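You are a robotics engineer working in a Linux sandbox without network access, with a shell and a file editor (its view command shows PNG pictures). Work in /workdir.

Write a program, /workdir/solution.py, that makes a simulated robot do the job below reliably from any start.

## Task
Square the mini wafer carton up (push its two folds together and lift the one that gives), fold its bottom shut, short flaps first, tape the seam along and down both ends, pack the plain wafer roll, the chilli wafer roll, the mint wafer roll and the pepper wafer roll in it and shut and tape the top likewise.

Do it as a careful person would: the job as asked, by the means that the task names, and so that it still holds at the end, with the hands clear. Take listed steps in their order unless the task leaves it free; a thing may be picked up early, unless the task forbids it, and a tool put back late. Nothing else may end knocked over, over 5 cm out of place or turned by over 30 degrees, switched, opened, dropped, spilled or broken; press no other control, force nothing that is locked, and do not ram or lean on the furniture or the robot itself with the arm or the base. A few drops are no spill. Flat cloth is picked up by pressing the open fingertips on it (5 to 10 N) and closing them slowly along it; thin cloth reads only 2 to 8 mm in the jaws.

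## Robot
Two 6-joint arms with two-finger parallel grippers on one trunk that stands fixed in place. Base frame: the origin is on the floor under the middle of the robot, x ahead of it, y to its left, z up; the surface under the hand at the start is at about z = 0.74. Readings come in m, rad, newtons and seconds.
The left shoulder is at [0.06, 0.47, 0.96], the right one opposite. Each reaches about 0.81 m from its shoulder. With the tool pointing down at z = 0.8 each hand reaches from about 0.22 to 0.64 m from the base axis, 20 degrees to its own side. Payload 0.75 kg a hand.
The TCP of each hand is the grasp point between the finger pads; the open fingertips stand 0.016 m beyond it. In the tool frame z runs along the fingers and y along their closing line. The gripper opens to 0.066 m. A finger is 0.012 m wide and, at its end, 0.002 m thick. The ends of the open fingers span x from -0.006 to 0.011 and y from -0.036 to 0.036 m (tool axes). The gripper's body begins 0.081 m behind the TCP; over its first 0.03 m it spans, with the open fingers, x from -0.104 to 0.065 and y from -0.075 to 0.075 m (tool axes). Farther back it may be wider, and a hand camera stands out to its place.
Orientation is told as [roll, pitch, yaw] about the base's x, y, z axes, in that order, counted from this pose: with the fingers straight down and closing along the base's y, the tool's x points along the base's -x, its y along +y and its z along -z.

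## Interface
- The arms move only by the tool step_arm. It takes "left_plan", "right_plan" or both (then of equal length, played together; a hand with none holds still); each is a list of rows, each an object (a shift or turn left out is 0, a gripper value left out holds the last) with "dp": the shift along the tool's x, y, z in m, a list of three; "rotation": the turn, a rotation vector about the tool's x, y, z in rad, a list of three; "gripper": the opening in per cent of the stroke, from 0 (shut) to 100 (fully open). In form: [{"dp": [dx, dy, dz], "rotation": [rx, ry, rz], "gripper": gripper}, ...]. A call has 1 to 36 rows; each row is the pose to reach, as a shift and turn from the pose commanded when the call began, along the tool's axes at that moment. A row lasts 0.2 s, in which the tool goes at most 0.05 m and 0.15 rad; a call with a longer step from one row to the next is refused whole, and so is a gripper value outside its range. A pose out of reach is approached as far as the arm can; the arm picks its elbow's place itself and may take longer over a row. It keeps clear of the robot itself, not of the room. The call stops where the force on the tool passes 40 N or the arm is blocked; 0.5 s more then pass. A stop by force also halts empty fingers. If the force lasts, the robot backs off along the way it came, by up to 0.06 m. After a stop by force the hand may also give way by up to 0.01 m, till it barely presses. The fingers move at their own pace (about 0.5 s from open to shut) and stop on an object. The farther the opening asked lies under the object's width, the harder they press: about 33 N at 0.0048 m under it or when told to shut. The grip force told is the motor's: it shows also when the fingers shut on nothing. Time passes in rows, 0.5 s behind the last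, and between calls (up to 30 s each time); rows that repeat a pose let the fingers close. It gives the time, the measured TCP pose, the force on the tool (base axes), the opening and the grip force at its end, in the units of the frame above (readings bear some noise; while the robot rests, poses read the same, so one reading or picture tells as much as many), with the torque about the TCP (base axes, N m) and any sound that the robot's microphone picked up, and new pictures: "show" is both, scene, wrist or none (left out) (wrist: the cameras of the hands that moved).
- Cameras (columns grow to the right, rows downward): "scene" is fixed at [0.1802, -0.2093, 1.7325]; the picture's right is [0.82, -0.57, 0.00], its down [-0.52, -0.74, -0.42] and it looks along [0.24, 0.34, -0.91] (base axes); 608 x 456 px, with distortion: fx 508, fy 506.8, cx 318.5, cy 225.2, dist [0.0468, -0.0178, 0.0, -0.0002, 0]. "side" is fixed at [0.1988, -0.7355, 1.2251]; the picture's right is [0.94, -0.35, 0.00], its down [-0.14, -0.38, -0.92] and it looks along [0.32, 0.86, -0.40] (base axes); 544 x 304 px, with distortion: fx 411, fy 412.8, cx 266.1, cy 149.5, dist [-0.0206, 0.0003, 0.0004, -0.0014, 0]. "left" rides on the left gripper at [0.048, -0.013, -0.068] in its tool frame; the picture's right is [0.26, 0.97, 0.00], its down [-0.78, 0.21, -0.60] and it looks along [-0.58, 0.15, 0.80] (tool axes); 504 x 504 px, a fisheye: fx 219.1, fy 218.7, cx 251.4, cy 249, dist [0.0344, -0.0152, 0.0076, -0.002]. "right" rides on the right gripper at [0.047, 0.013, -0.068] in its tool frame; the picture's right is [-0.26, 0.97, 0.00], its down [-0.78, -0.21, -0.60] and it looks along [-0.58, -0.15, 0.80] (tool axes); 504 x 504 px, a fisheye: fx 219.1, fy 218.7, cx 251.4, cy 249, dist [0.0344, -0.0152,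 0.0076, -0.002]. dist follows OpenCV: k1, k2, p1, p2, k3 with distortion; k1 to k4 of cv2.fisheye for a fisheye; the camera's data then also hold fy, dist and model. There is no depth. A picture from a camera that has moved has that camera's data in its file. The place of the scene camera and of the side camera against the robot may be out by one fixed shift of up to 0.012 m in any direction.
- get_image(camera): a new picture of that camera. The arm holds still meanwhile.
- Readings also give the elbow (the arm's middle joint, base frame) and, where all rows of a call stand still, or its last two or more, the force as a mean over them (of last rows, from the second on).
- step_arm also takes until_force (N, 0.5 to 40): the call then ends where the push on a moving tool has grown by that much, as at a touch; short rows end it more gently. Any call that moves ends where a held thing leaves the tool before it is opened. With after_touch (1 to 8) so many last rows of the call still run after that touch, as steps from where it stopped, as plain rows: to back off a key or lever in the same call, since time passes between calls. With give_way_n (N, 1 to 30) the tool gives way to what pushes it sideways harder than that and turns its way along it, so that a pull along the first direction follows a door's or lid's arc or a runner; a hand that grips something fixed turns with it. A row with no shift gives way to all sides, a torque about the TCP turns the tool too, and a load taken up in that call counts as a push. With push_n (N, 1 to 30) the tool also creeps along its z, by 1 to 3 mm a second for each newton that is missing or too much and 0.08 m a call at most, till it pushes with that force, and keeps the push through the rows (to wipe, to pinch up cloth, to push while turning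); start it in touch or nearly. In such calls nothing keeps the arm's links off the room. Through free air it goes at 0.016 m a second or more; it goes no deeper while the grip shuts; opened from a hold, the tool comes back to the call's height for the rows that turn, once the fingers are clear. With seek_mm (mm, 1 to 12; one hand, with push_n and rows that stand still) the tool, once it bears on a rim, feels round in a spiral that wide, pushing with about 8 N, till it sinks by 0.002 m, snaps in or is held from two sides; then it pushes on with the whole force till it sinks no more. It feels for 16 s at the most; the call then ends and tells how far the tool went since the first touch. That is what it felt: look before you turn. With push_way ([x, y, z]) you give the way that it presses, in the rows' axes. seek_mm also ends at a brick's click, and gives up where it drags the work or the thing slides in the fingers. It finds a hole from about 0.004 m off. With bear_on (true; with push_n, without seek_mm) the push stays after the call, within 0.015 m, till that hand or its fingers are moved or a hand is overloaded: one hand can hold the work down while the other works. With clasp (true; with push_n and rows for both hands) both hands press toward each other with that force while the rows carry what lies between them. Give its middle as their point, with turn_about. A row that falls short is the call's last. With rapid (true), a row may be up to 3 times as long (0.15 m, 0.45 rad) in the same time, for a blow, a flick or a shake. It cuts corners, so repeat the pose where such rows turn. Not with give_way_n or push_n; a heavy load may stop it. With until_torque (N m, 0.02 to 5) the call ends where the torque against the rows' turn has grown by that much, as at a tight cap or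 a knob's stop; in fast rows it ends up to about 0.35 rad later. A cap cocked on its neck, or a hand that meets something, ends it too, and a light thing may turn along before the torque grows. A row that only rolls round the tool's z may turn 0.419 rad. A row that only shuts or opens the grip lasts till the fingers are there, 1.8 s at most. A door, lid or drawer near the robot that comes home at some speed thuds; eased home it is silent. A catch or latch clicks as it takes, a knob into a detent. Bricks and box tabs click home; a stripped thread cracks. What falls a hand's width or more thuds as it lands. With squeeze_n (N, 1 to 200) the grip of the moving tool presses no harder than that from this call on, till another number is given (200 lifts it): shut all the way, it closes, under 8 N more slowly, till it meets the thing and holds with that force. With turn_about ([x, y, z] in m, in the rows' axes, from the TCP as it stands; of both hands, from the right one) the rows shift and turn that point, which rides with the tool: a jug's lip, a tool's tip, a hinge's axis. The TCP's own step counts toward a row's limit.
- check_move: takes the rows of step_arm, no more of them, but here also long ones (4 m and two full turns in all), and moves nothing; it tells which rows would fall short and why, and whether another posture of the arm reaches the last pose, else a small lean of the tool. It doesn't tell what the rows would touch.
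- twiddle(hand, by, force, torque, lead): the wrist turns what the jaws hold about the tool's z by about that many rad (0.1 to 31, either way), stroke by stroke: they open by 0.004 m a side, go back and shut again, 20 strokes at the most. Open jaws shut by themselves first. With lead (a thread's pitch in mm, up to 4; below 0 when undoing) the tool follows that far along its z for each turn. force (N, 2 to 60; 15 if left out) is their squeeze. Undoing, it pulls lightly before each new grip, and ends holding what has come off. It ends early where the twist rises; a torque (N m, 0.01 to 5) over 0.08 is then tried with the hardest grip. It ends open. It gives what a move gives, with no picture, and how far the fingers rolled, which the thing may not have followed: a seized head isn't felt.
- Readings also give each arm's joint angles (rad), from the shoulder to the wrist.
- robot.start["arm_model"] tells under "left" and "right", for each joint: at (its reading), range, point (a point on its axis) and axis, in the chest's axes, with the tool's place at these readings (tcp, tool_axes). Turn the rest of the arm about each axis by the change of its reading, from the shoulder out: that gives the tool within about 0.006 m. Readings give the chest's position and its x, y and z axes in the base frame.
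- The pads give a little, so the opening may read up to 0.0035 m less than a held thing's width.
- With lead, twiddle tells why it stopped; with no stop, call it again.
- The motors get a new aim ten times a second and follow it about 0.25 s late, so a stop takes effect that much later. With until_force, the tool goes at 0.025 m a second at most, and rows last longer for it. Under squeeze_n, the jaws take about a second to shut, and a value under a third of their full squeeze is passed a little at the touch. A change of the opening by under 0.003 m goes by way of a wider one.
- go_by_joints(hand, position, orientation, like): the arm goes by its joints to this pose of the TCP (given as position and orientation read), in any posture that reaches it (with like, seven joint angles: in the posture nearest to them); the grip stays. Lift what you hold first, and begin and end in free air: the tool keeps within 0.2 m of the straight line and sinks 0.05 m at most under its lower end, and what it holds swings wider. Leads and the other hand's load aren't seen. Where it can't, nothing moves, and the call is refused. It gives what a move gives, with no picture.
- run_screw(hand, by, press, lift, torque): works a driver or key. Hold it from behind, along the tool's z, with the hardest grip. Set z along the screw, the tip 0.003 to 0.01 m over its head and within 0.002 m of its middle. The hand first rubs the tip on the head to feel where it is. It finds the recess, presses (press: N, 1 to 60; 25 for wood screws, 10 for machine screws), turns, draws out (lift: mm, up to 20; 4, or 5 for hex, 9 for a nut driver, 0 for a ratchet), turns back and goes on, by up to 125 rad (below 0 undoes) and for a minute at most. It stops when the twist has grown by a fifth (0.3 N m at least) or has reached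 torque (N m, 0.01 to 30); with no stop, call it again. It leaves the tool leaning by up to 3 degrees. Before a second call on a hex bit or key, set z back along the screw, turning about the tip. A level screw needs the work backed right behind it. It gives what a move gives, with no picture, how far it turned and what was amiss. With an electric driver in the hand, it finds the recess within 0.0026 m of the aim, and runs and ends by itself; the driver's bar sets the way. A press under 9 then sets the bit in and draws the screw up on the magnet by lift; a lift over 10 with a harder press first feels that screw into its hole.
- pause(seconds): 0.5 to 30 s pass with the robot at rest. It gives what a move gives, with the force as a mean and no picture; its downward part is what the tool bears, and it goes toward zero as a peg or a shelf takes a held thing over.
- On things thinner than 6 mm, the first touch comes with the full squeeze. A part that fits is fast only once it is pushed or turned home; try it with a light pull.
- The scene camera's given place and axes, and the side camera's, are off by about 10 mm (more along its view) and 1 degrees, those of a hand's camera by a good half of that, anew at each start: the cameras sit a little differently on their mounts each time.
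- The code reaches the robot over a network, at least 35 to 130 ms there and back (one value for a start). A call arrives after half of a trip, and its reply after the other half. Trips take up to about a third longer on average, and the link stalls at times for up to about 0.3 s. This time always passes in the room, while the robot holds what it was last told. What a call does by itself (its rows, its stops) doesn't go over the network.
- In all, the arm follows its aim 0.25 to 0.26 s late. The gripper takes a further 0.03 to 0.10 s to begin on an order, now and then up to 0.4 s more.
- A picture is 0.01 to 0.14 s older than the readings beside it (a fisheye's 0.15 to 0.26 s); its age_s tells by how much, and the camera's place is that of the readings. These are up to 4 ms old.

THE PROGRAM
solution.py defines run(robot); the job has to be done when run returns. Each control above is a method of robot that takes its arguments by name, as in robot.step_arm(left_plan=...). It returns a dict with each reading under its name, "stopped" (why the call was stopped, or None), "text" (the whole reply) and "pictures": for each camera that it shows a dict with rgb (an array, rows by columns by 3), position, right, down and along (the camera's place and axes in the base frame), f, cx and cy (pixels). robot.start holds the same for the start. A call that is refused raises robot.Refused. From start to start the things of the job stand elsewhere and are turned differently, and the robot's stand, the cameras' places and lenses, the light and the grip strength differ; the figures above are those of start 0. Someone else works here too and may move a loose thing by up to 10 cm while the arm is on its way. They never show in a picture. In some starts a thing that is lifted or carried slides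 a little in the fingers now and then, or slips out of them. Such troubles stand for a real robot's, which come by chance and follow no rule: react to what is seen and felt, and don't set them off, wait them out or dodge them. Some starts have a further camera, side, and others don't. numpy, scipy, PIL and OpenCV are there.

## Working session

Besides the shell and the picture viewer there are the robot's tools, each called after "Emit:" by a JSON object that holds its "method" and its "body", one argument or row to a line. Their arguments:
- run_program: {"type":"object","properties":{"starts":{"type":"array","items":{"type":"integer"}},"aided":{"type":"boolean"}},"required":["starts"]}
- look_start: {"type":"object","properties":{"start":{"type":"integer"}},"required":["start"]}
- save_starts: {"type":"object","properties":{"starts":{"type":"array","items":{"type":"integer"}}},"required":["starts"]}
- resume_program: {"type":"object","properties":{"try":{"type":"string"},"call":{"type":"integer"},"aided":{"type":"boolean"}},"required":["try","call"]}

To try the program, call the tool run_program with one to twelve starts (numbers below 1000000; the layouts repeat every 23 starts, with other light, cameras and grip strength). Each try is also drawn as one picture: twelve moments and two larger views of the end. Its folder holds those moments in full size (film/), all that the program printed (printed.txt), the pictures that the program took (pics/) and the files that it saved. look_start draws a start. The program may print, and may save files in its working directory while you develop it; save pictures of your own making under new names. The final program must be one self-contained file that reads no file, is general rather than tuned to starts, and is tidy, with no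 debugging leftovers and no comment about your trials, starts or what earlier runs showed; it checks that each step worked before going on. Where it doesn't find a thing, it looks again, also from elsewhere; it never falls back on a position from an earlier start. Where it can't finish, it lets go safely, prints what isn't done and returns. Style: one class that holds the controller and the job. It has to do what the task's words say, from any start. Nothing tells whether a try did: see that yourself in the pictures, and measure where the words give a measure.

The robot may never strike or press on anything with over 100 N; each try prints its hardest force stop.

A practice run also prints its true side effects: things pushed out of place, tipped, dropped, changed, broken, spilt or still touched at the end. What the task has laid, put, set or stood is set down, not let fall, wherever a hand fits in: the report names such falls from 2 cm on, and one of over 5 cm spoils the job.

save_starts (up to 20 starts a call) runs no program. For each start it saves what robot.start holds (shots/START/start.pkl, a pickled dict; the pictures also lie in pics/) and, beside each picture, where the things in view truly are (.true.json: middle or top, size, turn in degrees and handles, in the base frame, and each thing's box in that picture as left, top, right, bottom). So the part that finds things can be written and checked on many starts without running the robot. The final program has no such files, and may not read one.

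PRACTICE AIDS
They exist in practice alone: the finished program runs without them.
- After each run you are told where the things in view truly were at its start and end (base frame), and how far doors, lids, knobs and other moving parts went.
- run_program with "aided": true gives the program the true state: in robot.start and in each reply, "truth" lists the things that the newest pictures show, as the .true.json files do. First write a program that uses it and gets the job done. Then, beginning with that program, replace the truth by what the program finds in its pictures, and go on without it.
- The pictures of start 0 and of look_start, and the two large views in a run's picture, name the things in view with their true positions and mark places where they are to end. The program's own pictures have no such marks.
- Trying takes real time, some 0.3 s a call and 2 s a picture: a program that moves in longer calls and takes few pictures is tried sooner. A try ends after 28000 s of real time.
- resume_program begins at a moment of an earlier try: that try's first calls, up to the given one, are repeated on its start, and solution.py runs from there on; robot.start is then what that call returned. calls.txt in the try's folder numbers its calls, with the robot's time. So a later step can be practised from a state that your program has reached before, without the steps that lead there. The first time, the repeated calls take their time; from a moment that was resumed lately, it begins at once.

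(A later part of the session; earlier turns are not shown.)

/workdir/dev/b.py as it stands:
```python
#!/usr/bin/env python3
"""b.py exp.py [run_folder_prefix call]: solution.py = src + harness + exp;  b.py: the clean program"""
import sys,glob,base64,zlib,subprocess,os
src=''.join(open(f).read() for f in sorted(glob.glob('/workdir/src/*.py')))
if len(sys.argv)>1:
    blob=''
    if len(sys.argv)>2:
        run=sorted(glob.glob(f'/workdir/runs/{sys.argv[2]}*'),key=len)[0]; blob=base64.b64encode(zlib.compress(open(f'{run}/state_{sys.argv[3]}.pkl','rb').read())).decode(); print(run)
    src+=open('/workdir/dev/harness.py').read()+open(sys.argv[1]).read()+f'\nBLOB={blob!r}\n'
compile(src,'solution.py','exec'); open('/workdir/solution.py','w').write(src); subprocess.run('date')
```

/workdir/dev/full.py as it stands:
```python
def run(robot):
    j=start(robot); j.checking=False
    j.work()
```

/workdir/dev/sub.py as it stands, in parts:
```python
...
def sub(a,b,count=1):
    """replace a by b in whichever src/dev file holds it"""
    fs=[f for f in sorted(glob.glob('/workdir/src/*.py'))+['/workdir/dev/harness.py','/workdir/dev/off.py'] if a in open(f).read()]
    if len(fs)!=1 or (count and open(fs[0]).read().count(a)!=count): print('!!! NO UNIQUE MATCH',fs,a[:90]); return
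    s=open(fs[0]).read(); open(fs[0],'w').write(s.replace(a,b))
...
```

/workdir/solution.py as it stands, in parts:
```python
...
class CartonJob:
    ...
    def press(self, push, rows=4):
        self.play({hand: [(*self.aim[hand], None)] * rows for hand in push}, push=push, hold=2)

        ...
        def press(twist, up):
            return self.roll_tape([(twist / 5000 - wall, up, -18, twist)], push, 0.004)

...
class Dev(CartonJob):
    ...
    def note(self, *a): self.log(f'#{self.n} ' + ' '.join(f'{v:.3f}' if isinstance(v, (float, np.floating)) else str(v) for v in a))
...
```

```bash
cd /workdir; cp -r src /tmp/src_107; python dev/b.py dev/full.py; cat dev/sub.py; cat dev/tabs.py
```

```text
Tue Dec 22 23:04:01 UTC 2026
import glob
def sub(a,b,count=1):
    """replace a by b in whichever src/dev file holds it"""
    fs=[f for f in sorted(glob.glob('/workdir/src/*.py'))+['/workdir/dev/harness.py','/workdir/dev/off.py'] if a in open(f).read()]
    if len(fs)!=1 or (count and open(fs[0]).read().count(a)!=count): print('!!! NO UNIQUE MATCH',fs,a[:90]); return
    s=open(fs[0]).read(); open(fs[0],'w').write(s.replace(a,b))
def span(a,b,new):
    """replace from the start of a up to the start of b"""
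    fs=[f for f in sorted(glob.glob('/workdir/src/*.py')) if a in open(f).read()]
    if len(fs)!=1: print('!!! NO UNIQUE MATCH',fs,a[:90]); return
    s=open(fs[0]).read(); i=s.index(a); k=s.index(b,i+1) if b else len(s); open(fs[0],'w').write(s[:i]+new+s[k:])
import sys; sys.path.insert(0,'/workdir/dev')
from off import *
import re
ims=[]
for r in sys.argv[1:]:
    last=-99
    for line in open(folder(r)+'/notes.txt'):
        m=re.match(r'#(\d+) (bare|rips)',line)
        if not m: continue
        if m[2]=='rips': want=True; continue
        if not want: continue
        want=False; n=int(m[1]); j=J(r,n); al=heading(j.box['yaw']); ac=heading(j.box['yaw']-90); parts=[]
        for k,h in ((n,'right'),(n-1,'left')):
            s=shot(r,k); o=j.top()+al*SIDE[h]*END
            im=np.ascontiguousarray(j.sample(s,j.grid(o-ac*0.06+Z*0.005,ac/1000,-Z/1000,120,100))); im=np.clip(im*(140/im.mean()),0,255).astype(np.uint8)
            for d in (25,45,65,85): im[d,:8]=(0,255,0)
            im[:6,60]=(0,255,0); parts.append(im)
        top=[j.sample(shot(r,k),j.grid(j.top()-ac*0.06+al*SIDE[h]*0.125,ac/1000,-al*SIDE[h]/1000,120,125)) for k,h in ((n,'right'),(n-1,'left'))]
        im=np.vstack([parts[0][::-1],top[0],top[1][::-1],parts[1]]).copy(); cv2.putText(im,f'{r[4:].replace("start","")}#{n}',(2,228),0,0.45,(0,255,0),1); ims.append(np.pad(im,((0,4),(0,4),(0,0))))
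sheet(ims,12)
```

Emit:
{"method": "run_program", "body": {
  "starts": [29,69,25,27,39],
  "aided": true
}}

```text
start 29: the program ran to its end; ended at 1112 s after 510 calls; force stops 0; side effects: none; picture: runs/107_start29/film.png
truly, at the start (base frame, m): mini wafer carton middle [0.478, 0.049, 0.742], turned -107.0 degrees; plain wafer roll middle [0.341, 0.245, 0.765], turned -95.0 degrees; mini wafer carton inside top [0.445, 0.059, 0.816], turned -107.0 degrees; chilli wafer roll middle [0.451, 0.276, 0.765], turned -87.0 degrees; mint wafer roll middle [0.522, 0.27, 0.765], turned -89.0 degrees; pepper wafer roll middle [0.626, 0.236, 0.765], turned -108.0 degrees; mini wafer carton back bottom flap middle [0.361, -0.066, 0.751], turned to 0.0 degrees (shut 90.0, open 0.0); mini wafer carton back wall middle [0.435, -0.089, 0.751], turned to 178.0 degrees (shut 90.0, open 0.0); mini wafer carton front bottom flap middle [0.404, 0.072, 0.742], turned to 0.0 degrees (shut 90.0, open 0.0); mini wafer carton left bottom flap middle [0.422, 0.116, 0.748], turned to 0.0 degrees (shut 90.0, open 0.0); mini wafer carton back top flap middle [0.509, -0.112, 0.751], turned to 0.0 degrees (shut 90.0, open 0.0); mini wafer carton left wall middle [0.492, 0.095, 0.748], turned to 2.0 degrees (shut 90.0, open 0.0); mini wafer carton front top flap middle [0.552, 0.026, 0.742], turned to 0.0 degrees (shut 90.0, open 0.0); mini wafer carton left top flap middle [0.563, 0.073, 0.748], turned to 0.0 degrees (shut 90.0, open 0.0); red tape gun middle [0.484, -0.376, 0.769], turned 10.0 degrees
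truly, at the end (base frame, m): mini wafer carton middle [0.455, -0.035, 0.782], turned -90.0 degrees; plain wafer roll middle [0.381, 0.057, 0.772], turned -178.0 degrees; mini wafer carton inside top [0.381, -0.036, 0.748], turned -90.0 degrees; chilli wafer roll middle [0.387, -0.128, 0.772], turned 178.0 degrees; mint wafer roll middle [0.382, -0.073, 0.769], turned -178.0 degrees; pepper wafer roll middle [0.383, -0.003, 0.769], turned -178.0 degrees; red tape gun middle [0.502, -0.392, 0.769], turned -1.0 degrees; mini wafer carton right wall middle [0.382, -0.16, 0.782], turned to 88.4 degrees (shut 90.0, open 0.0); mini wafer carton right top flap middle [0.381, -0.123, 0.819], turned to 89.9 degrees (shut 90.0, open 0.0); mini wafer carton left wall middle [0.38, 0.084, 0.782], turned to 88.4 degrees (shut 90.0, open 0.0); mini wafer carton back top flap middle [0.344, -0.04, 0.823], turned to 89.9 degrees (shut 90.0, open 0.0); mini wafer carton left top flap middle [0.382, 0.047, 0.819], turned to 89.9 degrees (shut 90.0, open 0.0)
truly, parts that move: mini wafer carton back bottom flap turns from 90 (shut) to 0 (open) degrees: 0 at the start, 0 to 90.3 on the way, 90 at the end; mini wafer carton back wall turns from 90 (shut) to 0 (open) degrees: 178 at the start, 45 to 178 on the way, 91.6 at the end; mini wafer carton front bottom flap turns from 90 (shut) to 0 (open) degrees: 0 at the start, 0 to 90.3 on the way, 90 at the end; mini wafer carton left bottom flap turns from 90 (shut) to 0 (open) degrees: 0 at the start, 0 to 107.1 on the way, 89.7 at the end; mini wafer carton back top flap turns from 90 (shut) to 0 (open) degrees: 0 at the start, -2.1 to 90.3 on the way, 89.9 at the end; mini wafer carton left wall turns from 90 (shut) to 0 (open) degrees: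 2 at the start, 2 to 135 on the way, 88.4 at the end; mini wafer carton front top flap turns from 90 (shut) to 0 (open) degrees: 0 at the start, -2.4 to 90.3 on the way, 90.3 at the end; mini wafer carton left top flap turns from 90 (shut) to 0 (open) degrees: 0 at the start, 0 to 107.1 on the way, 89.9 at the end
#295 take_roll |l 343,270,902 e=0,0,0 F=1,-0,2 g=13/0  STOP stopped in row 8 (left hand): the held thing left the tool; the comman
Trouble while trying to pack the plain roll: stopped in row 8 (left hand): the held thing left the tool; the commanded pose is now the measured one.
The carton is packed and taped.

start 69: the program ran to its end; ended at 917 s after 417 calls; force stops 0; side effects: none; picture: runs/107_start69/film.png
truly, at the start (base frame, m): mini wafer carton middle [0.469, 0.064, 0.742], turned -104.0 degrees; plain wafer roll middle [0.23, 0.271, 0.765], turned -89.0 degrees; mini wafer carton inside top [0.435, 0.072, 0.816], turned -104.0 degrees; chilli wafer roll middle [0.305, 0.28, 0.765], turned -93.0 degrees; mint wafer roll middle [0.423, 0.352, 0.765], turned -86.0 degrees; pepper wafer roll middle [0.518, 0.318, 0.765], turned -118.0 degrees; mini wafer carton back bottom flap middle [0.358, -0.058, 0.751], turned to 0.0 degrees (shut 90.0, open 0.0); mini wafer carton right bottom flap middle [0.35, -0.105, 0.744], turned to -0.0 degrees (shut 90.0, open 0.0); mini wafer carton front bottom flap middle [0.393, 0.083, 0.742], turned to 0.0 degrees (shut 90.0, open 0.0); mini wafer carton back wall middle [0.433, -0.077, 0.751], turned to 178.0 degrees (shut 90.0, open 0.0); mini wafer carton left bottom flap middle [0.409, 0.128, 0.748], turned to 0.0 degrees (shut 90.0, open 0.0); mini wafer carton left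 wall middle [0.48, 0.11, 0.748], turned to 2.0 degrees (shut 90.0, open 0.0); mini wafer carton back top flap middle [0.508, -0.096, 0.751], turned to 0.0 degrees (shut 90.0, open 0.0); mini wafer carton front top flap middle [0.544, 0.044, 0.742], turned to 0.0 degrees (shut 90.0, open 0.0); mini wafer carton left top flap middle [0.552, 0.092, 0.748], turned to 0.0 degrees (shut 90.0, open 0.0); red tape gun middle [0.384, -0.326, 0.769], turned 10.0 degrees
truly, at the end (base frame, m): mini wafer carton middle [0.456, -0.035, 0.782], turned -89.0 degrees; plain wafer roll middle [0.385, 0.055, 0.772], turned 6.0 degrees; mini wafer carton inside top [0.382, -0.037, 0.748], turned -89.0 degrees; chilli wafer roll middle [0.387, -0.132, 0.772], turned -178.0 degrees; mint wafer roll middle [0.38, -0.002, 0.769], turned -178.0 degrees; pepper wafer roll middle [0.383, -0.07, 0.769], turned -177.0 degrees; red tape gun middle [0.387, -0.327, 0.769], turned 10.0 degrees; mini wafer carton right wall middle [0.384, -0.16, 0.782], turned to 89.3 degrees (shut 90.0, open 0.0); mini wafer carton right top flap middle [0.383, -0.123, 0.819], turned to 89.9 degrees (shut 90.0, open 0.0); mini wafer carton right bottom flap middle [0.383, -0.123, 0.745], turned to 89.7 degrees (shut 90.0, open 0.0); mini wafer carton left wall middle [0.379, 0.084, 0.782], turned to 89.3 degrees (shut 90.0, open 0.0); mini wafer carton back top flap middle [0.344, -0.039, 0.823], turned to 90.0 degrees (shut 90.0, open 0.0); mini wafer carton left top flap middle [0.38, 0.047, 0.819], turned to 89.9 degrees (shut 90.0, open 0.0)
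truly, parts that move: mini wafer carton back bottom flap turns from 90 (shut) to 0 (open) degrees: 0 at the start, 0 to 90.3 on the way, 90 at the end; mini wafer carton right bottom flap turns from 90 (shut) to 0 (open) degrees: -0 at the start, -0 to 106.2 on the way, 89.7 at the end; mini wafer carton front bottom flap turns from 90 (shut) to 0 (open) degrees: 0 at the start, 0 to 90.3 on the way, 90 at the end; mini wafer carton back wall turns from 90 (shut) to 0 (open) degrees: 178 at the start, 45 to 178 on the way, 90.7 at the end; mini wafer carton left bottom flap turns from 90 (shut) to 0 (open) degrees: 0 at the start, 0 to 107 on the way, 89.7 at the end; mini wafer carton left wall turns from 90 (shut) to 0 (open) degrees: 2 at the start, 2 to 135 on the way, 89.3 at the end; mini wafer carton back top flap turns from 90 (shut) to 0 (open) degrees: 0 at the start, -1.4 to 90.3 on the way, 90 at the end; mini wafer carton front top flap turns from 90 (shut) to 0 (open) degrees: 0 at the start, -1.1 to 90.3 on the way, 90.3 at the end
#216 take_roll |l 219,302,765 e=0,0,0 F=-2,-1,4 g=66/0  STOP stopped in row 12 (left hand): the force on the tool changed by as muc
Trouble while trying to pack the plain roll: the hand does not get down round the plain roll.
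The carton is packed and taped.

start 25: the program ran to its end; ended at 1054 s after 482 calls; force stops 0; side effects: none; picture: runs/107_start25/film.png
truly, at the start (base frame, m): mini wafer carton middle [0.383, 0.056, 0.742], turned -93.0 degrees; plain wafer roll middle [0.294, 0.248, 0.765], turned -81.0 degrees; mini wafer carton inside top [0.348, 0.058, 0.816], turned -93.0 degrees; chilli wafer roll middle [0.374, 0.277, 0.765], turned -94.0 degrees; mint wafer roll middle [0.474, 0.311, 0.765], turned -102.0 degrees; pepper wafer roll middle [0.571, 0.319, 0.765], turned -104.0 degrees; mini wafer carton front bottom flap middle [0.305, 0.06, 0.742], turned to 0.0 degrees (shut 90.0, open 0.0); mini wafer carton back bottom flap middle [0.299, -0.085, 0.751], turned to 0.0 degrees (shut 90.0, open 0.0); mini wafer carton left bottom flap middle [0.311, 0.107, 0.748], turned to 0.0 degrees (shut 90.0, open 0.0); mini wafer carton back wall middle [0.376, -0.089, 0.751], turned to 178.0 degrees (shut 90.0, open 0.0); mini wafer carton left wall middle [0.385, 0.104, 0.748], turned to 2.0 degrees (shut 90.0, open 0.0); mini wafer carton front top flap middle [0.46, 0.052, 0.742], turned to 0.0 degrees (shut 90.0, open 0.0); mini wafer carton back top flap middle [0.454, -0.092, 0.751], turned to 0.0 degrees (shut 90.0, open 0.0); mini wafer carton left top flap middle [0.459, 0.1, 0.748], turned to 0.0 degrees (shut 90.0, open 0.0); carton leaflet middle [0.708, 0.032, 0.873], turned -90.0 degrees; red tape gun middle [0.434, -0.376, 0.769], turned 10.0 degrees
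truly, at the end (base frame, m): mini wafer carton middle [0.455, -0.034, 0.782], turned -88.0 degrees; plain wafer roll middle [0.378, 0.055, 0.772], turned -176.0 degrees; mini wafer carton inside top [0.381, -0.036, 0.748], turned -88.0 degrees; chilli wafer roll middle [0.39, -0.131, 0.772], turned -178.0 degrees; mint wafer roll middle [0.384, -0.003, 0.769], turned -177.0 degrees; pepper wafer roll middle [0.384, -0.065, 0.769], turned -179.0 degrees; red tape gun middle [0.441, -0.38, 0.769], turned 7.0 degrees; mini wafer carton right wall middle [0.385, -0.158, 0.782], turned to 89.6 degrees (shut 90.0, open 0.0); mini wafer carton right top flap middle [0.383, -0.121, 0.819], turned to 89.9 degrees (shut 90.0, open 0.0); mini wafer carton left wall middle [0.376, 0.085, 0.782], turned to 89.6 degrees (shut 90.0, open 0.0); mini wafer carton left top flap middle [0.378, 0.048, 0.819], turned to 89.9 degrees (shut 90.0, open 0.0); mini wafer carton back top flap middle [0.343, -0.038, 0.823], turned to 90.0 degrees (shut 90.0, open 0.0)
truly, parts that move: mini wafer carton front bottom flap turns from 90 (shut) to 0 (open) degrees: 0 at the start, 0 to 90.3 on the way, 90 at the end; mini wafer carton back bottom flap turns from 90 (shut) to 0 (open) degrees: 0 at the start, 0 to 90.3 on the way, 90 at the end; mini wafer carton left bottom flap turns from 90 (shut) to 0 (open) degrees: 0 at the start, 0 to 107.3 on the way, 89.7 at the end; mini wafer carton back wall turns from 90 (shut) to 0 (open) degrees: 178 at the start, 45 to 178 on the way, 90.4 at the end; mini wafer carton left wall turns from 90 (shut) to 0 (open) degrees: 2 at the start, 2 to 135 on the way, 89.6 at the end; mini wafer carton front top flap turns from 90 (shut) to 0 (open) degrees: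 0 at the start, -1.8 to 90.3 on the way, 90.2 at the end; mini wafer carton back top flap turns from 90 (shut) to 0 (open) degrees: 0 at the start, -2.2 to 90.3 on the way, 90 at the end; mini wafer carton left top flap turns from 90 (shut) to 0 (open) degrees: 0 at the start, 0 to 107.1 on the way, 89.9 at the end
The carton is packed and taped.

start 27: the program ran to its end; ended at 980 s after 468 calls; force stops 0; side effects: none; picture: runs/107_start27/film.png
truly, at the start (base frame, m): mini wafer carton middle [0.409, 0.062, 0.742], turned -86.0 degrees; plain wafer roll middle [0.289, 0.249, 0.765], turned -86.0 degrees; mini wafer carton inside top [0.374, 0.06, 0.816], turned -86.0 degrees; chilli wafer roll middle [0.374, 0.285, 0.765], turned -81.0 degrees; mint wafer roll middle [0.456, 0.307, 0.765], turned -95.0 degrees; pepper wafer roll middle [0.575, 0.256, 0.765], turned -118.0 degrees; mini wafer carton back bottom flap middle [0.341, -0.088, 0.751], turned to 0.0 degrees (shut 90.0, open 0.0); mini wafer carton front bottom flap middle [0.331, 0.057, 0.742], turned to 0.0 degrees (shut 90.0, open 0.0); mini wafer carton left bottom flap middle [0.332, 0.105, 0.748], turned to 0.0 degrees (shut 90.0, open 0.0); mini wafer carton right bottom flap middle [0.348, -0.135, 0.744], turned to -0.0 degrees (shut 90.0, open 0.0); mini wafer carton back wall middle [0.418, -0.083, 0.751], turned to 178.0 degrees (shut 90.0, open 0.0); mini wafer carton left wall middle [0.406, 0.109, 0.748], turned to 2.0 degrees (shut 90.0, open 0.0); mini wafer carton right wall middle [0.421, -0.13, 0.744], turned to 2.0 degrees (shut 90.0, open 0.0); mini wafer carton back top flap middle [0.496, -0.078, 0.751], turned to 0.0 degrees (shut 90.0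, open 0.0); mini wafer carton front top flap middle [0.486, 0.067, 0.742], turned to 0.0 degrees (shut 90.0, open 0.0); mini wafer carton left top flap middle [0.479, 0.114, 0.748], turned to 0.0 degrees (shut 90.0, open 0.0)
truly, at the end (base frame, m): mini wafer carton middle [0.454, -0.037, 0.782], turned -88.0 degrees; plain wafer roll middle [0.373, 0.05, 0.772], turned 5.0 degrees; mini wafer carton inside top [0.38, -0.039, 0.748], turned -88.0 degrees; chilli wafer roll middle [0.386, -0.134, 0.772], turned -178.0 degrees; mint wafer roll middle [0.379, -0.011, 0.769], turned -175.0 degrees; pepper wafer roll middle [0.385, -0.073, 0.769], turned -175.0 degrees; red tape gun middle [0.441, -0.387, 0.769], turned 0.0 degrees; mini wafer carton right wall middle [0.384, -0.161, 0.782], turned to 89.8 degrees (shut 90.0, open 0.0); mini wafer carton right top flap middle [0.383, -0.124, 0.819], turned to 89.9 degrees (shut 90.0, open 0.0); mini wafer carton right bottom flap middle [0.383, -0.124, 0.745], turned to 89.7 degrees (shut 90.0, open 0.0); mini wafer carton left wall middle [0.376, 0.082, 0.782], turned to 89.8 degrees (shut 90.0, open 0.0); mini wafer carton back top flap middle [0.343, -0.041, 0.823], turned to 90.0 degrees (shut 90.0, open 0.0); mini wafer carton left top flap middle [0.377, 0.045, 0.819], turned to 89.9 degrees (shut 90.0, open 0.0)
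truly, parts that move: mini wafer carton back bottom flap turns from 90 (shut) to 0 (open) degrees: 0 at the start, 0 to 90.3 on the way, 90 at the end; mini wafer carton front bottom flap turns from 90 (shut) to 0 (open) degrees: 0 at the start, 0 to 90.3 on the way, 90 at the end; mini wafer carton left bottom flap turns from 90 (shut) to 0 (open) degrees: 0 at the start, 0 to 107.1 on the way, 89.7 at the end; mini wafer carton right bottom flap turns from 90 (shut) to 0 (open) degrees: -0 at the start, -0 to 106.3 on the way, 89.7 at the end; mini wafer carton back wall turns from 90 (shut) to 0 (open) degrees: 178 at the start, 45 to 178 on the way, 90.2 at the end; mini wafer carton left wall turns from 90 (shut) to 0 (open) degrees: 2 at the start, 2 to 135 on the way, 89.8 at the end; mini wafer carton right wall turns from 90 (shut) to 0 (open) degrees: 2 at the start, 2 to 135 on the way, 89.8 at the end; mini wafer carton back top flap turns from 90 (shut) to 0 (open) degrees: 0 at the start, -3 to 90.3 on the way, 90 at the end
Trouble while trying to square the carton up: the fold does not give.
Trouble while trying to pack the plain roll: the plain roll is not in the hand.
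The carton is packed and taped.

start 39: the program ran to its end; ended at 947 s after 441 calls; force stops 0; side effects: none; picture: runs/107_start39/film.png
truly, at the start (base frame, m): mini wafer carton middle [0.365, 0.032, 0.742], turned -90.0 degrees; plain wafer roll middle [0.25, 0.27, 0.765], turned -88.0 degrees; mini wafer carton inside top [0.33, 0.032, 0.816], turned -90.0 degrees; chilli wafer roll middle [0.336, 0.262, 0.765], turned -93.0 degrees; mint wafer roll middle [0.422, 0.27, 0.765], turned -89.0 degrees; pepper wafer roll middle [0.508, 0.262, 0.765], turned -92.0 degrees; mini wafer carton left bottom flap middle [0.291, 0.08, 0.748], turned to 0.0 degrees (shut 90.0, open 0.0); mini wafer carton front bottom flap middle [0.287, 0.032, 0.742], turned to 0.0 degrees (shut 90.0, open 0.0); mini wafer carton left wall middle [0.365, 0.08, 0.748], turned to 2.0 degrees (shut 90.0, open 0.0); mini wafer carton back bottom flap middle [0.287, -0.112, 0.751], turned to 0.0 degrees (shut 90.0, open 0.0); mini wafer carton left top flap middle [0.439, 0.08, 0.748], turned to 0.0 degrees (shut 90.0, open 0.0); mini wafer carton back wall middle [0.365, -0.112, 0.751], turned to 178.0 degrees (shut 90.0, open 0.0); mini wafer carton front top flap middle [0.443, 0.032, 0.742], turned to 0.0 degrees (shut 90.0, open 0.0); mini wafer carton back top flap middle [0.443, -0.112, 0.751], turned to 0.0 degrees (shut 90.0, open 0.0)
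truly, at the end (base frame, m): mini wafer carton middle [0.448, -0.031, 0.782], turned -88.0 degrees; plain wafer roll middle [0.37, 0.057, 0.772], turned -175.0 degrees; mini wafer carton inside top [0.374, -0.034, 0.748], turned -88.0 degrees; chilli wafer roll middle [0.379, -0.13, 0.772], turned -177.0 degrees; mint wafer roll middle [0.368, -0.003, 0.769], turned -176.0 degrees; pepper wafer roll middle [0.374, -0.065, 0.769], turned -177.0 degrees; red tape gun middle [0.393, -0.386, 0.769], turned 3.0 degrees; mini wafer carton right wall middle [0.379, -0.157, 0.782], turned to 89.2 degrees (shut 90.0, open 0.0); mini wafer carton right top flap middle [0.377, -0.12, 0.819], turned to 89.9 degrees (shut 90.0, open 0.0); mini wafer carton left wall middle [0.369, 0.087, 0.782], turned to 89.2 degrees (shut 90.0, open 0.0); mini wafer carton left top flap middle [0.371, 0.05, 0.819], turned to 89.9 degrees (shut 90.0, open 0.0); mini wafer carton back top flap middle [0.337, -0.038, 0.823], turned to 90.0 degrees (shut 90.0, open 0.0)
truly, parts that move: mini wafer carton left bottom flap turns from 90 (shut) to 0 (open) degrees: 0 at the start, 0 to 107 on the way, 89.7 at the end; mini wafer carton front bottom flap turns from 90 (shut) to 0 (open) degrees: 0 at the start, -0.1 to 90.3 on the way, 90 at the end; mini wafer carton left wall turns from 90 (shut) to 0 (open) degrees: 2 at the start, 2 to 134.3 on the way, 89.2 at the end; mini wafer carton back bottom flap turns from 90 (shut) to 0 (open) degrees: 0 at the start, 0 to 90.3 on the way, 90 at the end; mini wafer carton left top flap turns from 90 (shut) to 0 (open) degrees: 0 at the start, 0 to 106.9 on the way, 89.9 at the end; mini wafer carton back wall turns from 90 (shut) to 0 (open) degrees: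 178 at the start, 45.7 to 178 on the way, 90.8 at the end; mini wafer carton front top flap turns from 90 (shut) to 0 (open) degrees: 0 at the start, -1.2 to 90.3 on the way, 90.3 at the end; mini wafer carton back top flap turns from 90 (shut) to 0 (open) degrees: 0 at the start, -1.7 to 90.3 on the way, 90 at the end
#341 take_gun |r 418,-406,986 e=0,0,0 F=1,0,-2 g=0/20  STOP stopped in row 6 (right hand): the held thing left the tool; the comma
Trouble while trying to tape the top: stopped in row 6 (right hand): the held thing left the tool; the commanded pose is now the measured one.
The carton is packed and taped.
```

```bash
cd /workdir; for s in 29 69 25 27 39; do echo "--- $s"; grep -E "first|along|last|short|rips|bare|roll |== tape" runs/107_start$s/notes.txt | grep -v "box" | cut -c1-150; done; python dev/tabs.py 107_start29 107_start69 107_start25 107_start27 107_start39
```

```text
--- 29
== fold the short bottom flaps #91 t=208
#152 first 21 [0, 0, 0, 0]
#162 along 6
#175 short 0.013
#176 last 4 [2] 0.027 0.059
#178 rips snap 1 (0.2086, -0.02, 38)
#214 first 9 [1]
#224 along 6
#237 short 0.013
#238 last 4 [2] 0.028 0.059
#240 rips snap 1 (0.2086, -0.02, 38)
#265 bare [[]]
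== tape the bottom #265 t=611
#268 bare [[], [[-4.0, 124.0, -132.0], [4.0, -124.0, -132.0]]]
#284 bare [[[1.0, 124.0, -25.0], [-1.0, -124.0, -25.0]], []]
#292 roll 0.340 0.246 84.920 0.089 0.996 0
#313 roll 0.343 0.285 85.135 0.085 0.996 9
#316 roll 0.342 0.284 85.101 0.085 0.996 9
== pack the plain roll #329 t=722
#334 roll 0.449 0.278 93.814 -0.067 0.998 -9
== pack the chilli roll #347 t=757
#352 roll 0.520 0.272 90.000 0.000 1.000 -9
== pack the mint roll #365 t=791
#377 roll 0.624 0.238 71.565 0.316 0.949 -27
== pack the pepper roll #390 t=839
== fold the short top flaps #399 t=856
#453 first 9 [2]
#463 along 6
#476 short 0.014
#477 last 4 [3] 0.028 0.001
#479 rips snap 1 (0.2086, -0.02, 38)
#504 bare [[]]
== tape the top #504 t=1101
--- 69
== fold the short bottom flaps #91 t=207
#143 first 3 [1]
#153 along 6
#158 short -0.001
#158 last 0 [1] 0.022 0.062
#160 rips snap 1 (0.2086, -0.02, 38)
#185 bare [[]]
== tape the bottom #185 t=439
#188 bare [[], [[-3.0, 124.0, -132.0], [3.0, -124.0, -132.0]]]
#204 bare [[[0.0, 124.0, -25.0], [-0.0, -124.0, -25.0]], []]
#215 roll 0.222 0.274 90.000 0.000 1.000 18
#233 roll 0.224 0.272 91.245 0.022 -1.000 -9
== pack the plain roll #246 t=541
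#251 roll 0.299 0.282 87.563 0.043 0.999 0
== pack the chilli roll #264 t=575
#269 roll 0.417 0.354 93.900 -0.068 0.998 0
== pack the mint roll #282 t=609
#294 roll 0.513 0.319 62.301 0.465 0.885 0
== pack the pepper roll #307 t=657
== fold the short top flaps #316 t=674
#368 first 3 [2]
#378 along 6
#383 short 0.002
#384 last 0 [2] 0.022 0.013
#386 rips snap 1 (0.2086, -0.02, 38)
#411 bare [[]]
== tape the top #411 t=905
--- 25
== fold the short bottom flaps #91 t=204
#144 first 6 [1]
#154 along 6
#161 short -0.002
#161 last 1 [1] 0.024 0.063
#163 rips snap 1 (0.2086, -0.02, 38)
#188 bare [[]]
== tape the bottom #188 t=436
#191 bare [[], [[-3.0, 124.0, -132.0], [3.0, -124.0, -132.0]]]
#207 bare [[[-1.0, 124.0, -25.0], [1.0, -124.0, -25.0]], []]
#215 roll 0.287 0.248 99.039 -0.157 0.988 0
== pack the plain roll #228 t=508
#233 roll 0.367 0.278 86.424 0.062 0.998 0
== pack the chilli roll #246 t=540
#251 roll 0.467 0.313 77.800 0.211 0.977 0
== pack the mint roll #264 t=573
#276 roll 0.563 0.320 75.964 0.243 0.970 -18
== pack the pepper roll #289 t=620
== fold the short top flaps #298 t=636
#351 first 6 [2]
#361 along 6
#368 short -0.001
#368 last 1 [1] 0.024 -0.004
#370 rips snap 2 (0.2086, -0.02, 38)
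#395 bare [[[5.0, -124.0, -14.0]]]
#398 bare [[[5.0, -124.0, -14.0]]]
#401 bare [[[5.0, -124.0, -14.0]]]
#431 first 3 [2]
#441 along 6
#448 short 0.001
#449 last 1 [1] 0.024 -0.005
#451 rips snap 1 (0.2086, -0.02, 38)
#476 bare [[]]
== tape the top #476 t=1043
--- 27
== fold the short bottom flaps #131 t=271
#183 first 3 [1]
#193 along 6
#198 short -0.000
#198 last 0 [1] 0.023 0.064
#200 rips snap 1 (0.2086, -0.02, 38)
#225 bare [[]]
== tape the bottom #225 t=494
#228 bare [[], [[-2.0, 124.0, -132.0], [2.0, -124.0, -132.0]]]
#244 bare [[[-0.0, 124.0, -25.0], [0.0, -124.0, -25.0]], []]
#252 roll 0.289 0.252 93.900 -0.068 0.998 0
#271 roll 0.282 0.332 94.399 0.077 -0.997 0
#274 roll 0.284 0.318 94.764 0.083 -0.997 0
#277 roll 0.283 0.321 94.970 0.087 -0.996 0
== pack the plain roll #290 t=605
#295 roll 0.374 0.288 99.039 -0.157 0.988 0
== pack the chilli roll #308 t=638
#320 roll 0.456 0.309 84.806 0.091 0.996 0
== pack the mint roll #333 t=684
#345 roll 0.575 0.258 62.301 0.465 0.885 -18
== pack the pepper roll #358 t=729
== fold the short top flaps #367 t=745
#420 first 6 [2]
#430 along 6
#435 short -0.002
#435 last 0 [2] 0.022 0.007
#437 rips snap 1 (0.2086, -0.02, 38)
#462 bare [[]]
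== tape the top #462 t=969
--- 39
== fold the short bottom flaps #91 t=200
#143 first 3 [1]
#153 along 6
#158 short -0.000
#162 short 0.003
#163 last 1 [0, 1] 0.024 0.062
#165 rips snap 1 (0.2086, -0.02, 38)
#190 bare [[]]
== tape the bottom #190 t=430
#193 bare [[], [[-4.0, 124.0, -132.0], [4.0, -124.0, -132.0]]]
#209 bare [[[-0.0, 124.0, -25.0], [0.0, -124.0, -25.0]], []]
#217 roll 0.254 0.269 91.432 -0.025 1.000 0
== pack the plain roll #230 t=499
#235 roll 0.341 0.261 87.064 0.051 0.999 0
== pack the chilli roll #248 t=531
#253 roll 0.426 0.269 91.219 -0.021 1.000 0
== pack the mint roll #266 t=564
#278 roll 0.512 0.259 87.455 0.044 0.999 -9
== pack the pepper roll #291 t=610
== fold the short top flaps #300 t=627
#393 first 3 [2]
#403 along 6
#408 short -0.001
#408 last 0 [2] 0.023 0.002
#410 rips snap 1 (0.2086, -0.02, 38)
#435 bare [[]]
== tape the top #435 t=936
```

View /tmp/a.png

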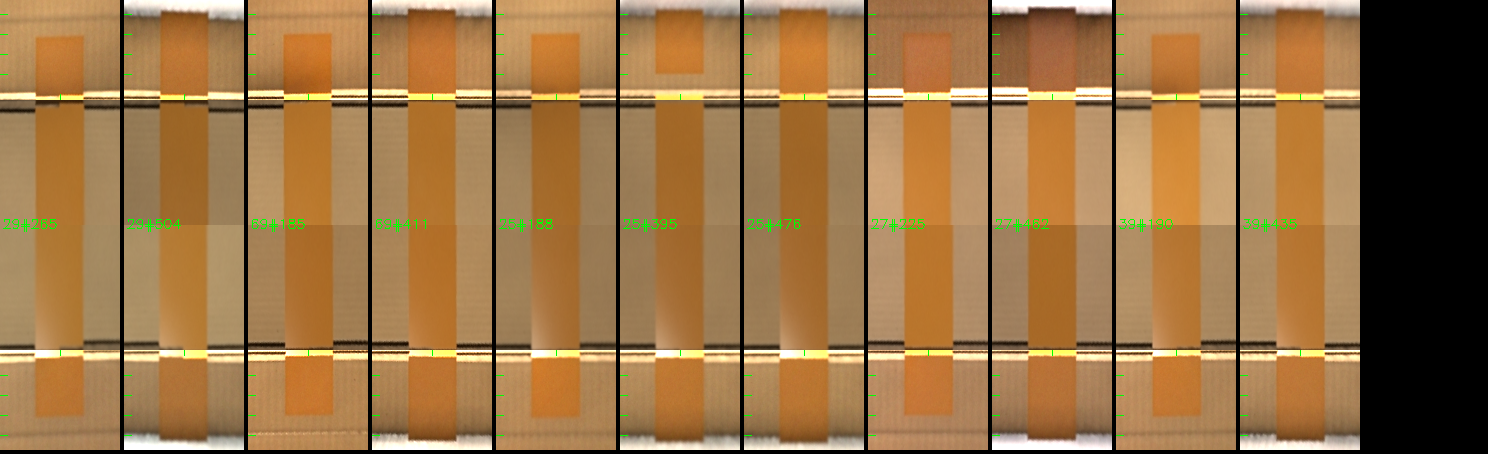

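```bash
cd /workdir; grep -E "^#(34[3-9]|35[0-9]|36[0-9]|37[0-2]) " runs/107_start25/moves.txt | cut -c1-200; grep -E "^#(35[0-9]) " runs/107_start25/notes.txt; echo; grep -E "^#(25[0-9]|26[0-9]|27[0-9]) " runs/107_start27/moves.txt | cut -c1-200; echo; grep -E "^#(21[0-9]|23[0-9]) " runs/107_start69/moves.txt | cut -c1-200; grep " up " runs/10[67]*/notes.txt | grep -v "==" | awk '{print $NF}' | tr '\n' ' '
```

```text
#344 hold_seam |l 350,-68,866 e=-2,1,-3 F=0,-1,1 g=59/0 
#345 hold_seam |l 350,-67,830 e=-2,2,2 F=-0,-0,18 g=34/3 
#346 hold_seam |l 350,-67,829 e=-3,2,2 F=-2,3,26 g=33/1 
#348 tape_first_end |r 586,-224,965 e=-0,-0,-2 F=2,1,-2 g=22/26 
#349 tape_first_end |r 573,-210,965 e=-1,3,-2 F=9,-0,-4 g=22/26 
#350 tape_first_end |r 572,-210,966 e=-1,3,-2 F=10,-1,-5 g=22/26 heard: rip
#351 tape_first_end |r 571,-211,946 e=-2,2,-2 F=4,-2,-2 g=22/26 heard: rip, snap, rip
#352 tape_first_end |r 571,-211,984 e=-2,2,-4 F=3,-3,-6 g=23/26 heard: rip
#353 tape_first_end |r 492,-149,1038 e=0,1,-3 F=5,3,-4 g=22/25 
#355 tape_along |r 491,-149,1028 e=1,-0,-2 F=-0,-1,6 g=22/26 heard: snap, rip
#356 tape_along |r 423,-100,1026 e=-0,-2,-3 F=4,3,3 g=22/26 heard: rip, rip
#357 hold_edge |l 336,-56,876 e=-0,1,-1 F=2,-4,-1 g=32/0 
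#358 hold_edge |l 336,23,906 e=-1,-0,-1 F=1,-4,-0 g=0/21 
#359 hold_edge |l 418,-47,845 e=-2,-0,-1 F=-4,3,-0 g=0/21 
#360 hold_edge |l 416,-46,825 e=-3,1,-5 F=2,0,17 g=0/20 
#361 tape_along |r 285,9,1021 e=-3,2,-8 F=-2,-2,-3 g=22/26 heard: rip, rip, rip
#362 tape_last_end |r 147,105,919 e=-2,1,-3 F=1,-7,-4 g=22/25 
#363 tape_last_end |r 162,94,918 e=2,-2,-2 F=-5,9,-5 g=22/26 
#365 tape_last_end |r 160,94,917 e=1,-1,-2 F=-4,4,-3 g=24/26 heard: rip
#367 roll_down |r 155,96,885 e=-4,0,-0 F=-6,-1,-3 g=24/26 heard: rip
#369 cut_tape |r 158,110,946 e=-1,1,-3 F=-2,6,-5 g=24/26 heard: snap, rip
#370 cut_tape |r 159,110,968 e=-0,0,-4 F=-1,7,-5 g=24/26 heard: snap
#371 cut_tape |r 211,70,1080 e=-0,0,-3 F=-0,1,-7 g=22/27 
#372 tape_seam |l 420,4,908 e=1,1,-1 F=3,-2,-1 g=0/20 
#351 first 6 [2]
#352 up 1
#354 held 0.895 0.137 0.031 0.145 -49.801 1.199 178.615

#251 travel |l 289,277,859 e=1,-1,1 F=0,-0,1 g=66/0 
#253 take_roll |l 288,279,759 e=0,-0,1 F=0,-0,1 g=66/0 
#254 take_roll |l 287,281,757 e=-0,2,-1 F=-0,-0,1 g=2/14 
#255 let_go |l 287,282,756 e=-0,2,-2 F=0,-0,1 g=66/0 
#256 retreat |l 289,270,798 e=1,-2,1 F=0,0,-3 g=66/0 
#257 retreat |l 287,270,975 e=-1,-3,1 F=0,0,-2 g=66/0 
#258 retreat |r 382,-153,1028 e=-0,-1,-0 F=-0,1,-2 g=66/0 
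#259 retreat |r 382,-152,1038 e=0,-1,-0 F=0,-0,-2 g=66/0 
#260 travel |l 299,419,1034 e=-1,-1,-0 F=2,-0,2 g=66/0 
#261 travel |r 300,-420,1035 e=-0,0,1 F=3,1,1 g=66/0 
#262 travel |l 389,161,993 e=1,-2,4 F=-1,2,1 g=66/0 |r 384,-141,994 e=-1,-2,2 F=-2,-2,-1 g=66/0 
#265 travel |l 403,12,933 e=-1,-2,-2 F=-3,4,-1 g=66/0 
#268 travel |l 289,224,858 e=-2,-1,-0 F=1,-0,2 g=66/0 
#270 travel |l 337,286,925 e=2,-1,2 F=-1,-1,-3 g=66/0 
#273 travel |l 284,305,860 e=-0,0,2 F=2,-1,-0 g=66/0 
#276 travel |l 288,291,860 e=2,-0,2 F=-2,1,0 g=66/0 
#278 take_roll |l 286,293,759 e=1,0,1 F=0,-0,1 g=66/0 
#279 take_roll |l 286,296,758 e=0,2,-0 F=-0,-0,2 g=48/10 

#214 travel |l 215,299,861 e=-1,-0,2 F=0,-0,2 g=66/0 
#216 take_roll |l 219,302,765 e=0,0,0 F=-2,-1,4 g=66/0  STOP stopped in row 12 (left hand): the force on the tool changed by as muc
#217 retreat |l 229,290,806 e=5,-5,4 F=0,1,-2 g=66/0 
#218 retreat |l 225,295,979 e=0,-0,6 F=0,-0,-3 g=66/0 
#219 retreat |r 383,-150,1036 e=-0,2,8 F=0,1,-2 g=66/0 
#232 travel |l 222,248,857 e=1,1,-1 F=0,1,2 g=66/0 
#234 take_roll |l 222,246,758 e=-1,2,0 F=0,0,2 g=66/0 
#235 take_roll |l 222,246,758 e=-1,2,-0 F=-0,0,2 g=49/10 
#236 take_roll |l 224,245,939 e=0,0,0 F=-0,-1,-2 g=49/10 
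#237 travel |l 403,52,933 e=-0,0,-2 F=-3,5,-1 g=49/10 
#239 lay_roll |l 405,77,767 e=1,-0,3 F=-2,3,6 g=49/10 
2 2 1 2 2 3 1 3 1 2 0 3 0 1 1 2 3 0 2 3 0 2 2 3 
```

```bash
cd /workdir; sed -n 60,135p src/3_find.py; grep -n "self\.\(note\|check\|mark\)(" src/*.py | cut -c1-170
```

```text
        return np.degrees(np.arctan2(yellow, red)), saturation, lit

    def shares(self, shot, points, colours):
        """How much of each colour a grid of points shows, and where no other thing is in the way."""
        hue, saturation, lit = self.tints(shot, points)
        shares = []
        for colour in colours:
            low, high, pale, full = COLOURS[colour]
            shares.append(((hue - low) % 360 < high - low) * ramp(saturation, pale, full))
        shares = np.stack(shares, axis=-1).astype(np.float32)
        foreign = ((saturation > 0.3) & (shares.max(axis=-1) == 0)).astype(np.uint8)
        return shares, lit * (1 - cv2.dilate(foreign, np.ones((3, 3), np.uint8))).astype(np.float32)

    def fit(self, shots, parts_of, guess, spread, sizes=(60, 120, 240), needed=0.05):
        """Fit a model's outline to the shots. `parts_of(state)` lists convex parts with their colours, and `spread`
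        tells how far the free entries of the state may be off. Gives the state and the share of the outline that fits,
        which counts for less unless one shot shows the `needed` share of that outline."""
        state, names = dict(guess), list(spread)
        prior = np.array([spread[name] for name in names])
        colours = sorted({colour for _, colour in parts_of(state) if colour})

        def corners(candidate):
            return np.vstack([part for part, _ in parts_of(candidate)])

        def smooth(image):
            return cv2.GaussianBlur(image, (0, 0), 1.6).reshape(*image.shape[:2], -1)

        def mended(image):
            return cv2.morphologyEx(image, cv2.MORPH_CLOSE, np.ones((len(image) // 100 * 2 + 1,) * 2)).reshape(image.shape)

        def drawn(candidate, place, axes, focal, size):
            canvas = np.zeros((3 * size, 3 * size, 3), np.uint8)
            for part, colour in sorted(parts_of(candidate),
                                       key=lambda p: -np.linalg.norm(p[0].mean(axis=0) - place) if p[1] else 0):
                local = (part - place) @ axes
                spots = (local[:, :2] / np.maximum(local[:, 2:], 0.03) * focal + size / 2) * 3 + 1
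                cv2.fillConvexPoly(canvas, cv2.convexHull(np.round(spots * 16).astype(np.int32)),
                                   [255 * (colour == other) for other in colours], shift=4)
            small = cv2.resize(mended(canvas), (size, size), interpolation=cv2.INTER_AREA)
            return smooth(small[..., :len(colours)].astype(np.float32) / 255)

        for size in sizes:
            points = corners(state)
            centre = (points.max(axis=0) + points.min(axis=0)) / 2
            radius = np.linalg.norm(points - centre, axis=1).max() * (1.1 + 20 / size)
            nudges = [2 * radius / size / np.abs(corners({**state, name: state[name] + 1e-4}) - points).max() * 1e-4
                      for name in names]
            views = []
            for shot in shots:
                place = self.camera(shot)[0]
                axes, focal = frame(centre - place, X), size / 2 * np.linalg.norm(centre - place) / radius
                fine = 480 // size
                step = axes[:, :2].T / focal / fine
                rays = self.grid(place + axes[:, 2] - step.sum(axis=0) * (240 + (fine - 1) / 2), *step, 480, 480)
                shares, known = self.shares(shot, rays, colours)
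                shares, known = (cv2.resize(image, (size, size), interpolation=cv2.INTER_AREA)
                                 for image in (mended(shares) * known[..., None], known))
                known = smooth(known)
                views.append(((place, axes, focal, size), smooth(shares) / (known + 1e-3), ramp(known, 0.6, 0.95)))
            for _ in range(6):
                normal = np.diag(np.append(prior, 0.5) ** -2)
                slope = np.append([guess[name] - state[name] for name in names] / prior ** 2, 0)
                fitting = shown = covered = 1e-9
                for view, seen, known in views:
                    model = drawn(state, *view)
                    band = (model > 0.03) & (model < 0.97)
                    miss, edge = (seen - model)[band], (model * (1 - model))[band]
                    columns = [((drawn({**state, name: state[name] + nudge}, *view)
                                 - drawn({**state, name: state[name] - nudge}, *view)) / (2 * nudge))[band]
                               for name, nudge in zip(names, nudges)] + [edge]
                    weight = (known * (0.02 + smooth(seen * (1 - seen))))[band] / (1 + (miss / 0.35) ** 2)
                    columns = np.array(columns)
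                    normal += columns * weight @ columns.T * 20
                    slope += columns @ (weight * miss) * 20
                    outline = np.broadcast_to(known, band.shape)[band] * (edge > 0.2)
                    fitting, shown = fitting + outline @ (np.abs(miss) < 0.45), shown + outline.sum()
src/3_find.py:215:            self.note('approach', moved, fitting)
src/3_find.py:233:        self.note('fit_gun', fitting, gun['x'], gun['y'], gun['yaw'], gun['roll'])
src/4_square.py:84:            self.check('pressed')
src/4_square.py:88:            self.note('spread', before - spread())
src/4_square.py:89:            self.check('lifted')
src/4_square.py:95:        self.check('72')
src/4_square.py:105:        self.check('122')
src/4_square.py:144:        self.check('turned')
src/4_square.py:157:        self.check('turned')
src/4_square.py:159:        self.check('down')
src/5_shut.py:37:        self.check('creased')
src/5_shut.py:62:        self.check('short')
src/5_shut.py:64:        self.check('far')
src/5_shut.py:70:            self.check(f'near{angles[-1]}')
src/5_shut.py:75:        self.check('near90')
src/5_shut.py:80:        self.check('both')
src/5_shut.py:88:        self.note('shut', hand, self.tip(hand)[2] - self.top()[2])
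src/6_tape.py:35:        self.note('gun', moved, fitting)
src/6_tape.py:105:        self.check('hanging')
src/6_tape.py:127:        self.note('held', fitting, *self.load['right'][-1], self.held['pitch'], self.held['yaw'], self.held['roll'])
src/6_tape.py:200:        self.note('first', twist, passes)
src/6_tape.py:203:        self.note('up', press(twist + 2, -0.005))
src/6_tape.py:214:        self.note('along', rips)
src/6_tape.py:231:            self.note('short', short)
src/6_tape.py:232:            self.check('down')
src/6_tape.py:241:                self.check('end')
src/6_tape.py:244:        self.note('last', harder, passes, self.gap('right'), self.clearance('right', self.pose('right'))[1])
src/6_tape.py:255:        self.note('rips', 'snap', self.sounds.count('snap') - before, key)
src/6_tape.py:300:            self.note('bare', [[np.round((spot - self.top()) * 1000).tolist() for spot, *_ in run] for run in runs])
src/7_pack.py:41:            self.note('roll', *middle[:2], yaw, *along[:2], tilt)
src/7_pack.py:89:        self.note('room', entry, end)
src/7_pack.py:98:        self.note('berth', *self.berth())
src/7_pack.py:118:        self.note('packed', *self.packed.values())
src/8_job.py:36:                    self.mark(task)
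src/8_job.py:43:        self.mark(task)
```

```bash
cd /workdir; PYTHONPATH=dev python - <<'E'
from sub import *
sub("""        self.note('up', press(twist + 2, -0.005))
""","""        press(twist + 2, -0.005)
""")
s=open('dev/b.py').read()
s=s.replace("compile(src,","else:\n    import re; src=re.sub(r'(?m)^ +self\\.(note|check|mark)\\(.*\\)\\n','',src)\ncompile(src,")
open('dev/b.py','w').write(s)
E
python dev/b.py; wc solution.py; grep -n "note\|check\|mark(" solution.py; awk 'length>125' solution.py | wc -l; awk '{print length}' solution.py | sort -n | tail -3; python -m pyflakes solution.py 2>&1 | head
python - <<'E'
import ast,re
s=open('/workdir/solution.py').read(); t=ast.parse(s)
names=[n.name for n in ast.walk(t) if isinstance(n,ast.FunctionDef)]+[x.id for n in t.body if isinstance(n,ast.Assign) for tg in n.targets for x in ast.walk(tg) if isinstance(x,ast.Name)]
for n in sorted(set(names)):
    if len(re.findall(r'\b'+n+r'\b',s))<2: print('unused',n)
for a in sorted(set(re.findall(r'self\.(\w+)',s))):
    if len(re.findall(r'\b'+a+r'\b',s))<2: print('attr',a)
for f in ast.walk(t):
    if isinstance(f,ast.FunctionDef):
        st={x.id for x in ast.walk(f) if isinstance(x,ast.Name) and isinstance(x.ctx,ast.Store)}|{a.arg for a in f.args.args}
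        ld={x.id for x in ast.walk(f) if isinstance(x,ast.Name) and isinstance(x.ctx,ast.Load)}
        u=st-ld-{'_'}
        if u: print(f.name,u)
E
```

```text
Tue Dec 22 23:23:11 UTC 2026
 1711 11150 92447 solution.py
385:        return "robot's body" not in self.robot.check_move(**{hand + '_plan': plan})['text']
1577:        """Look down into the carton, and note where along it each roll lies."""
1
123
123
126
python3.13: No module named pyflakes
unused __init__
fold_row {'self'}
clasp_row {'self'}
berth_row {'hand'}
row {'hand'}
```

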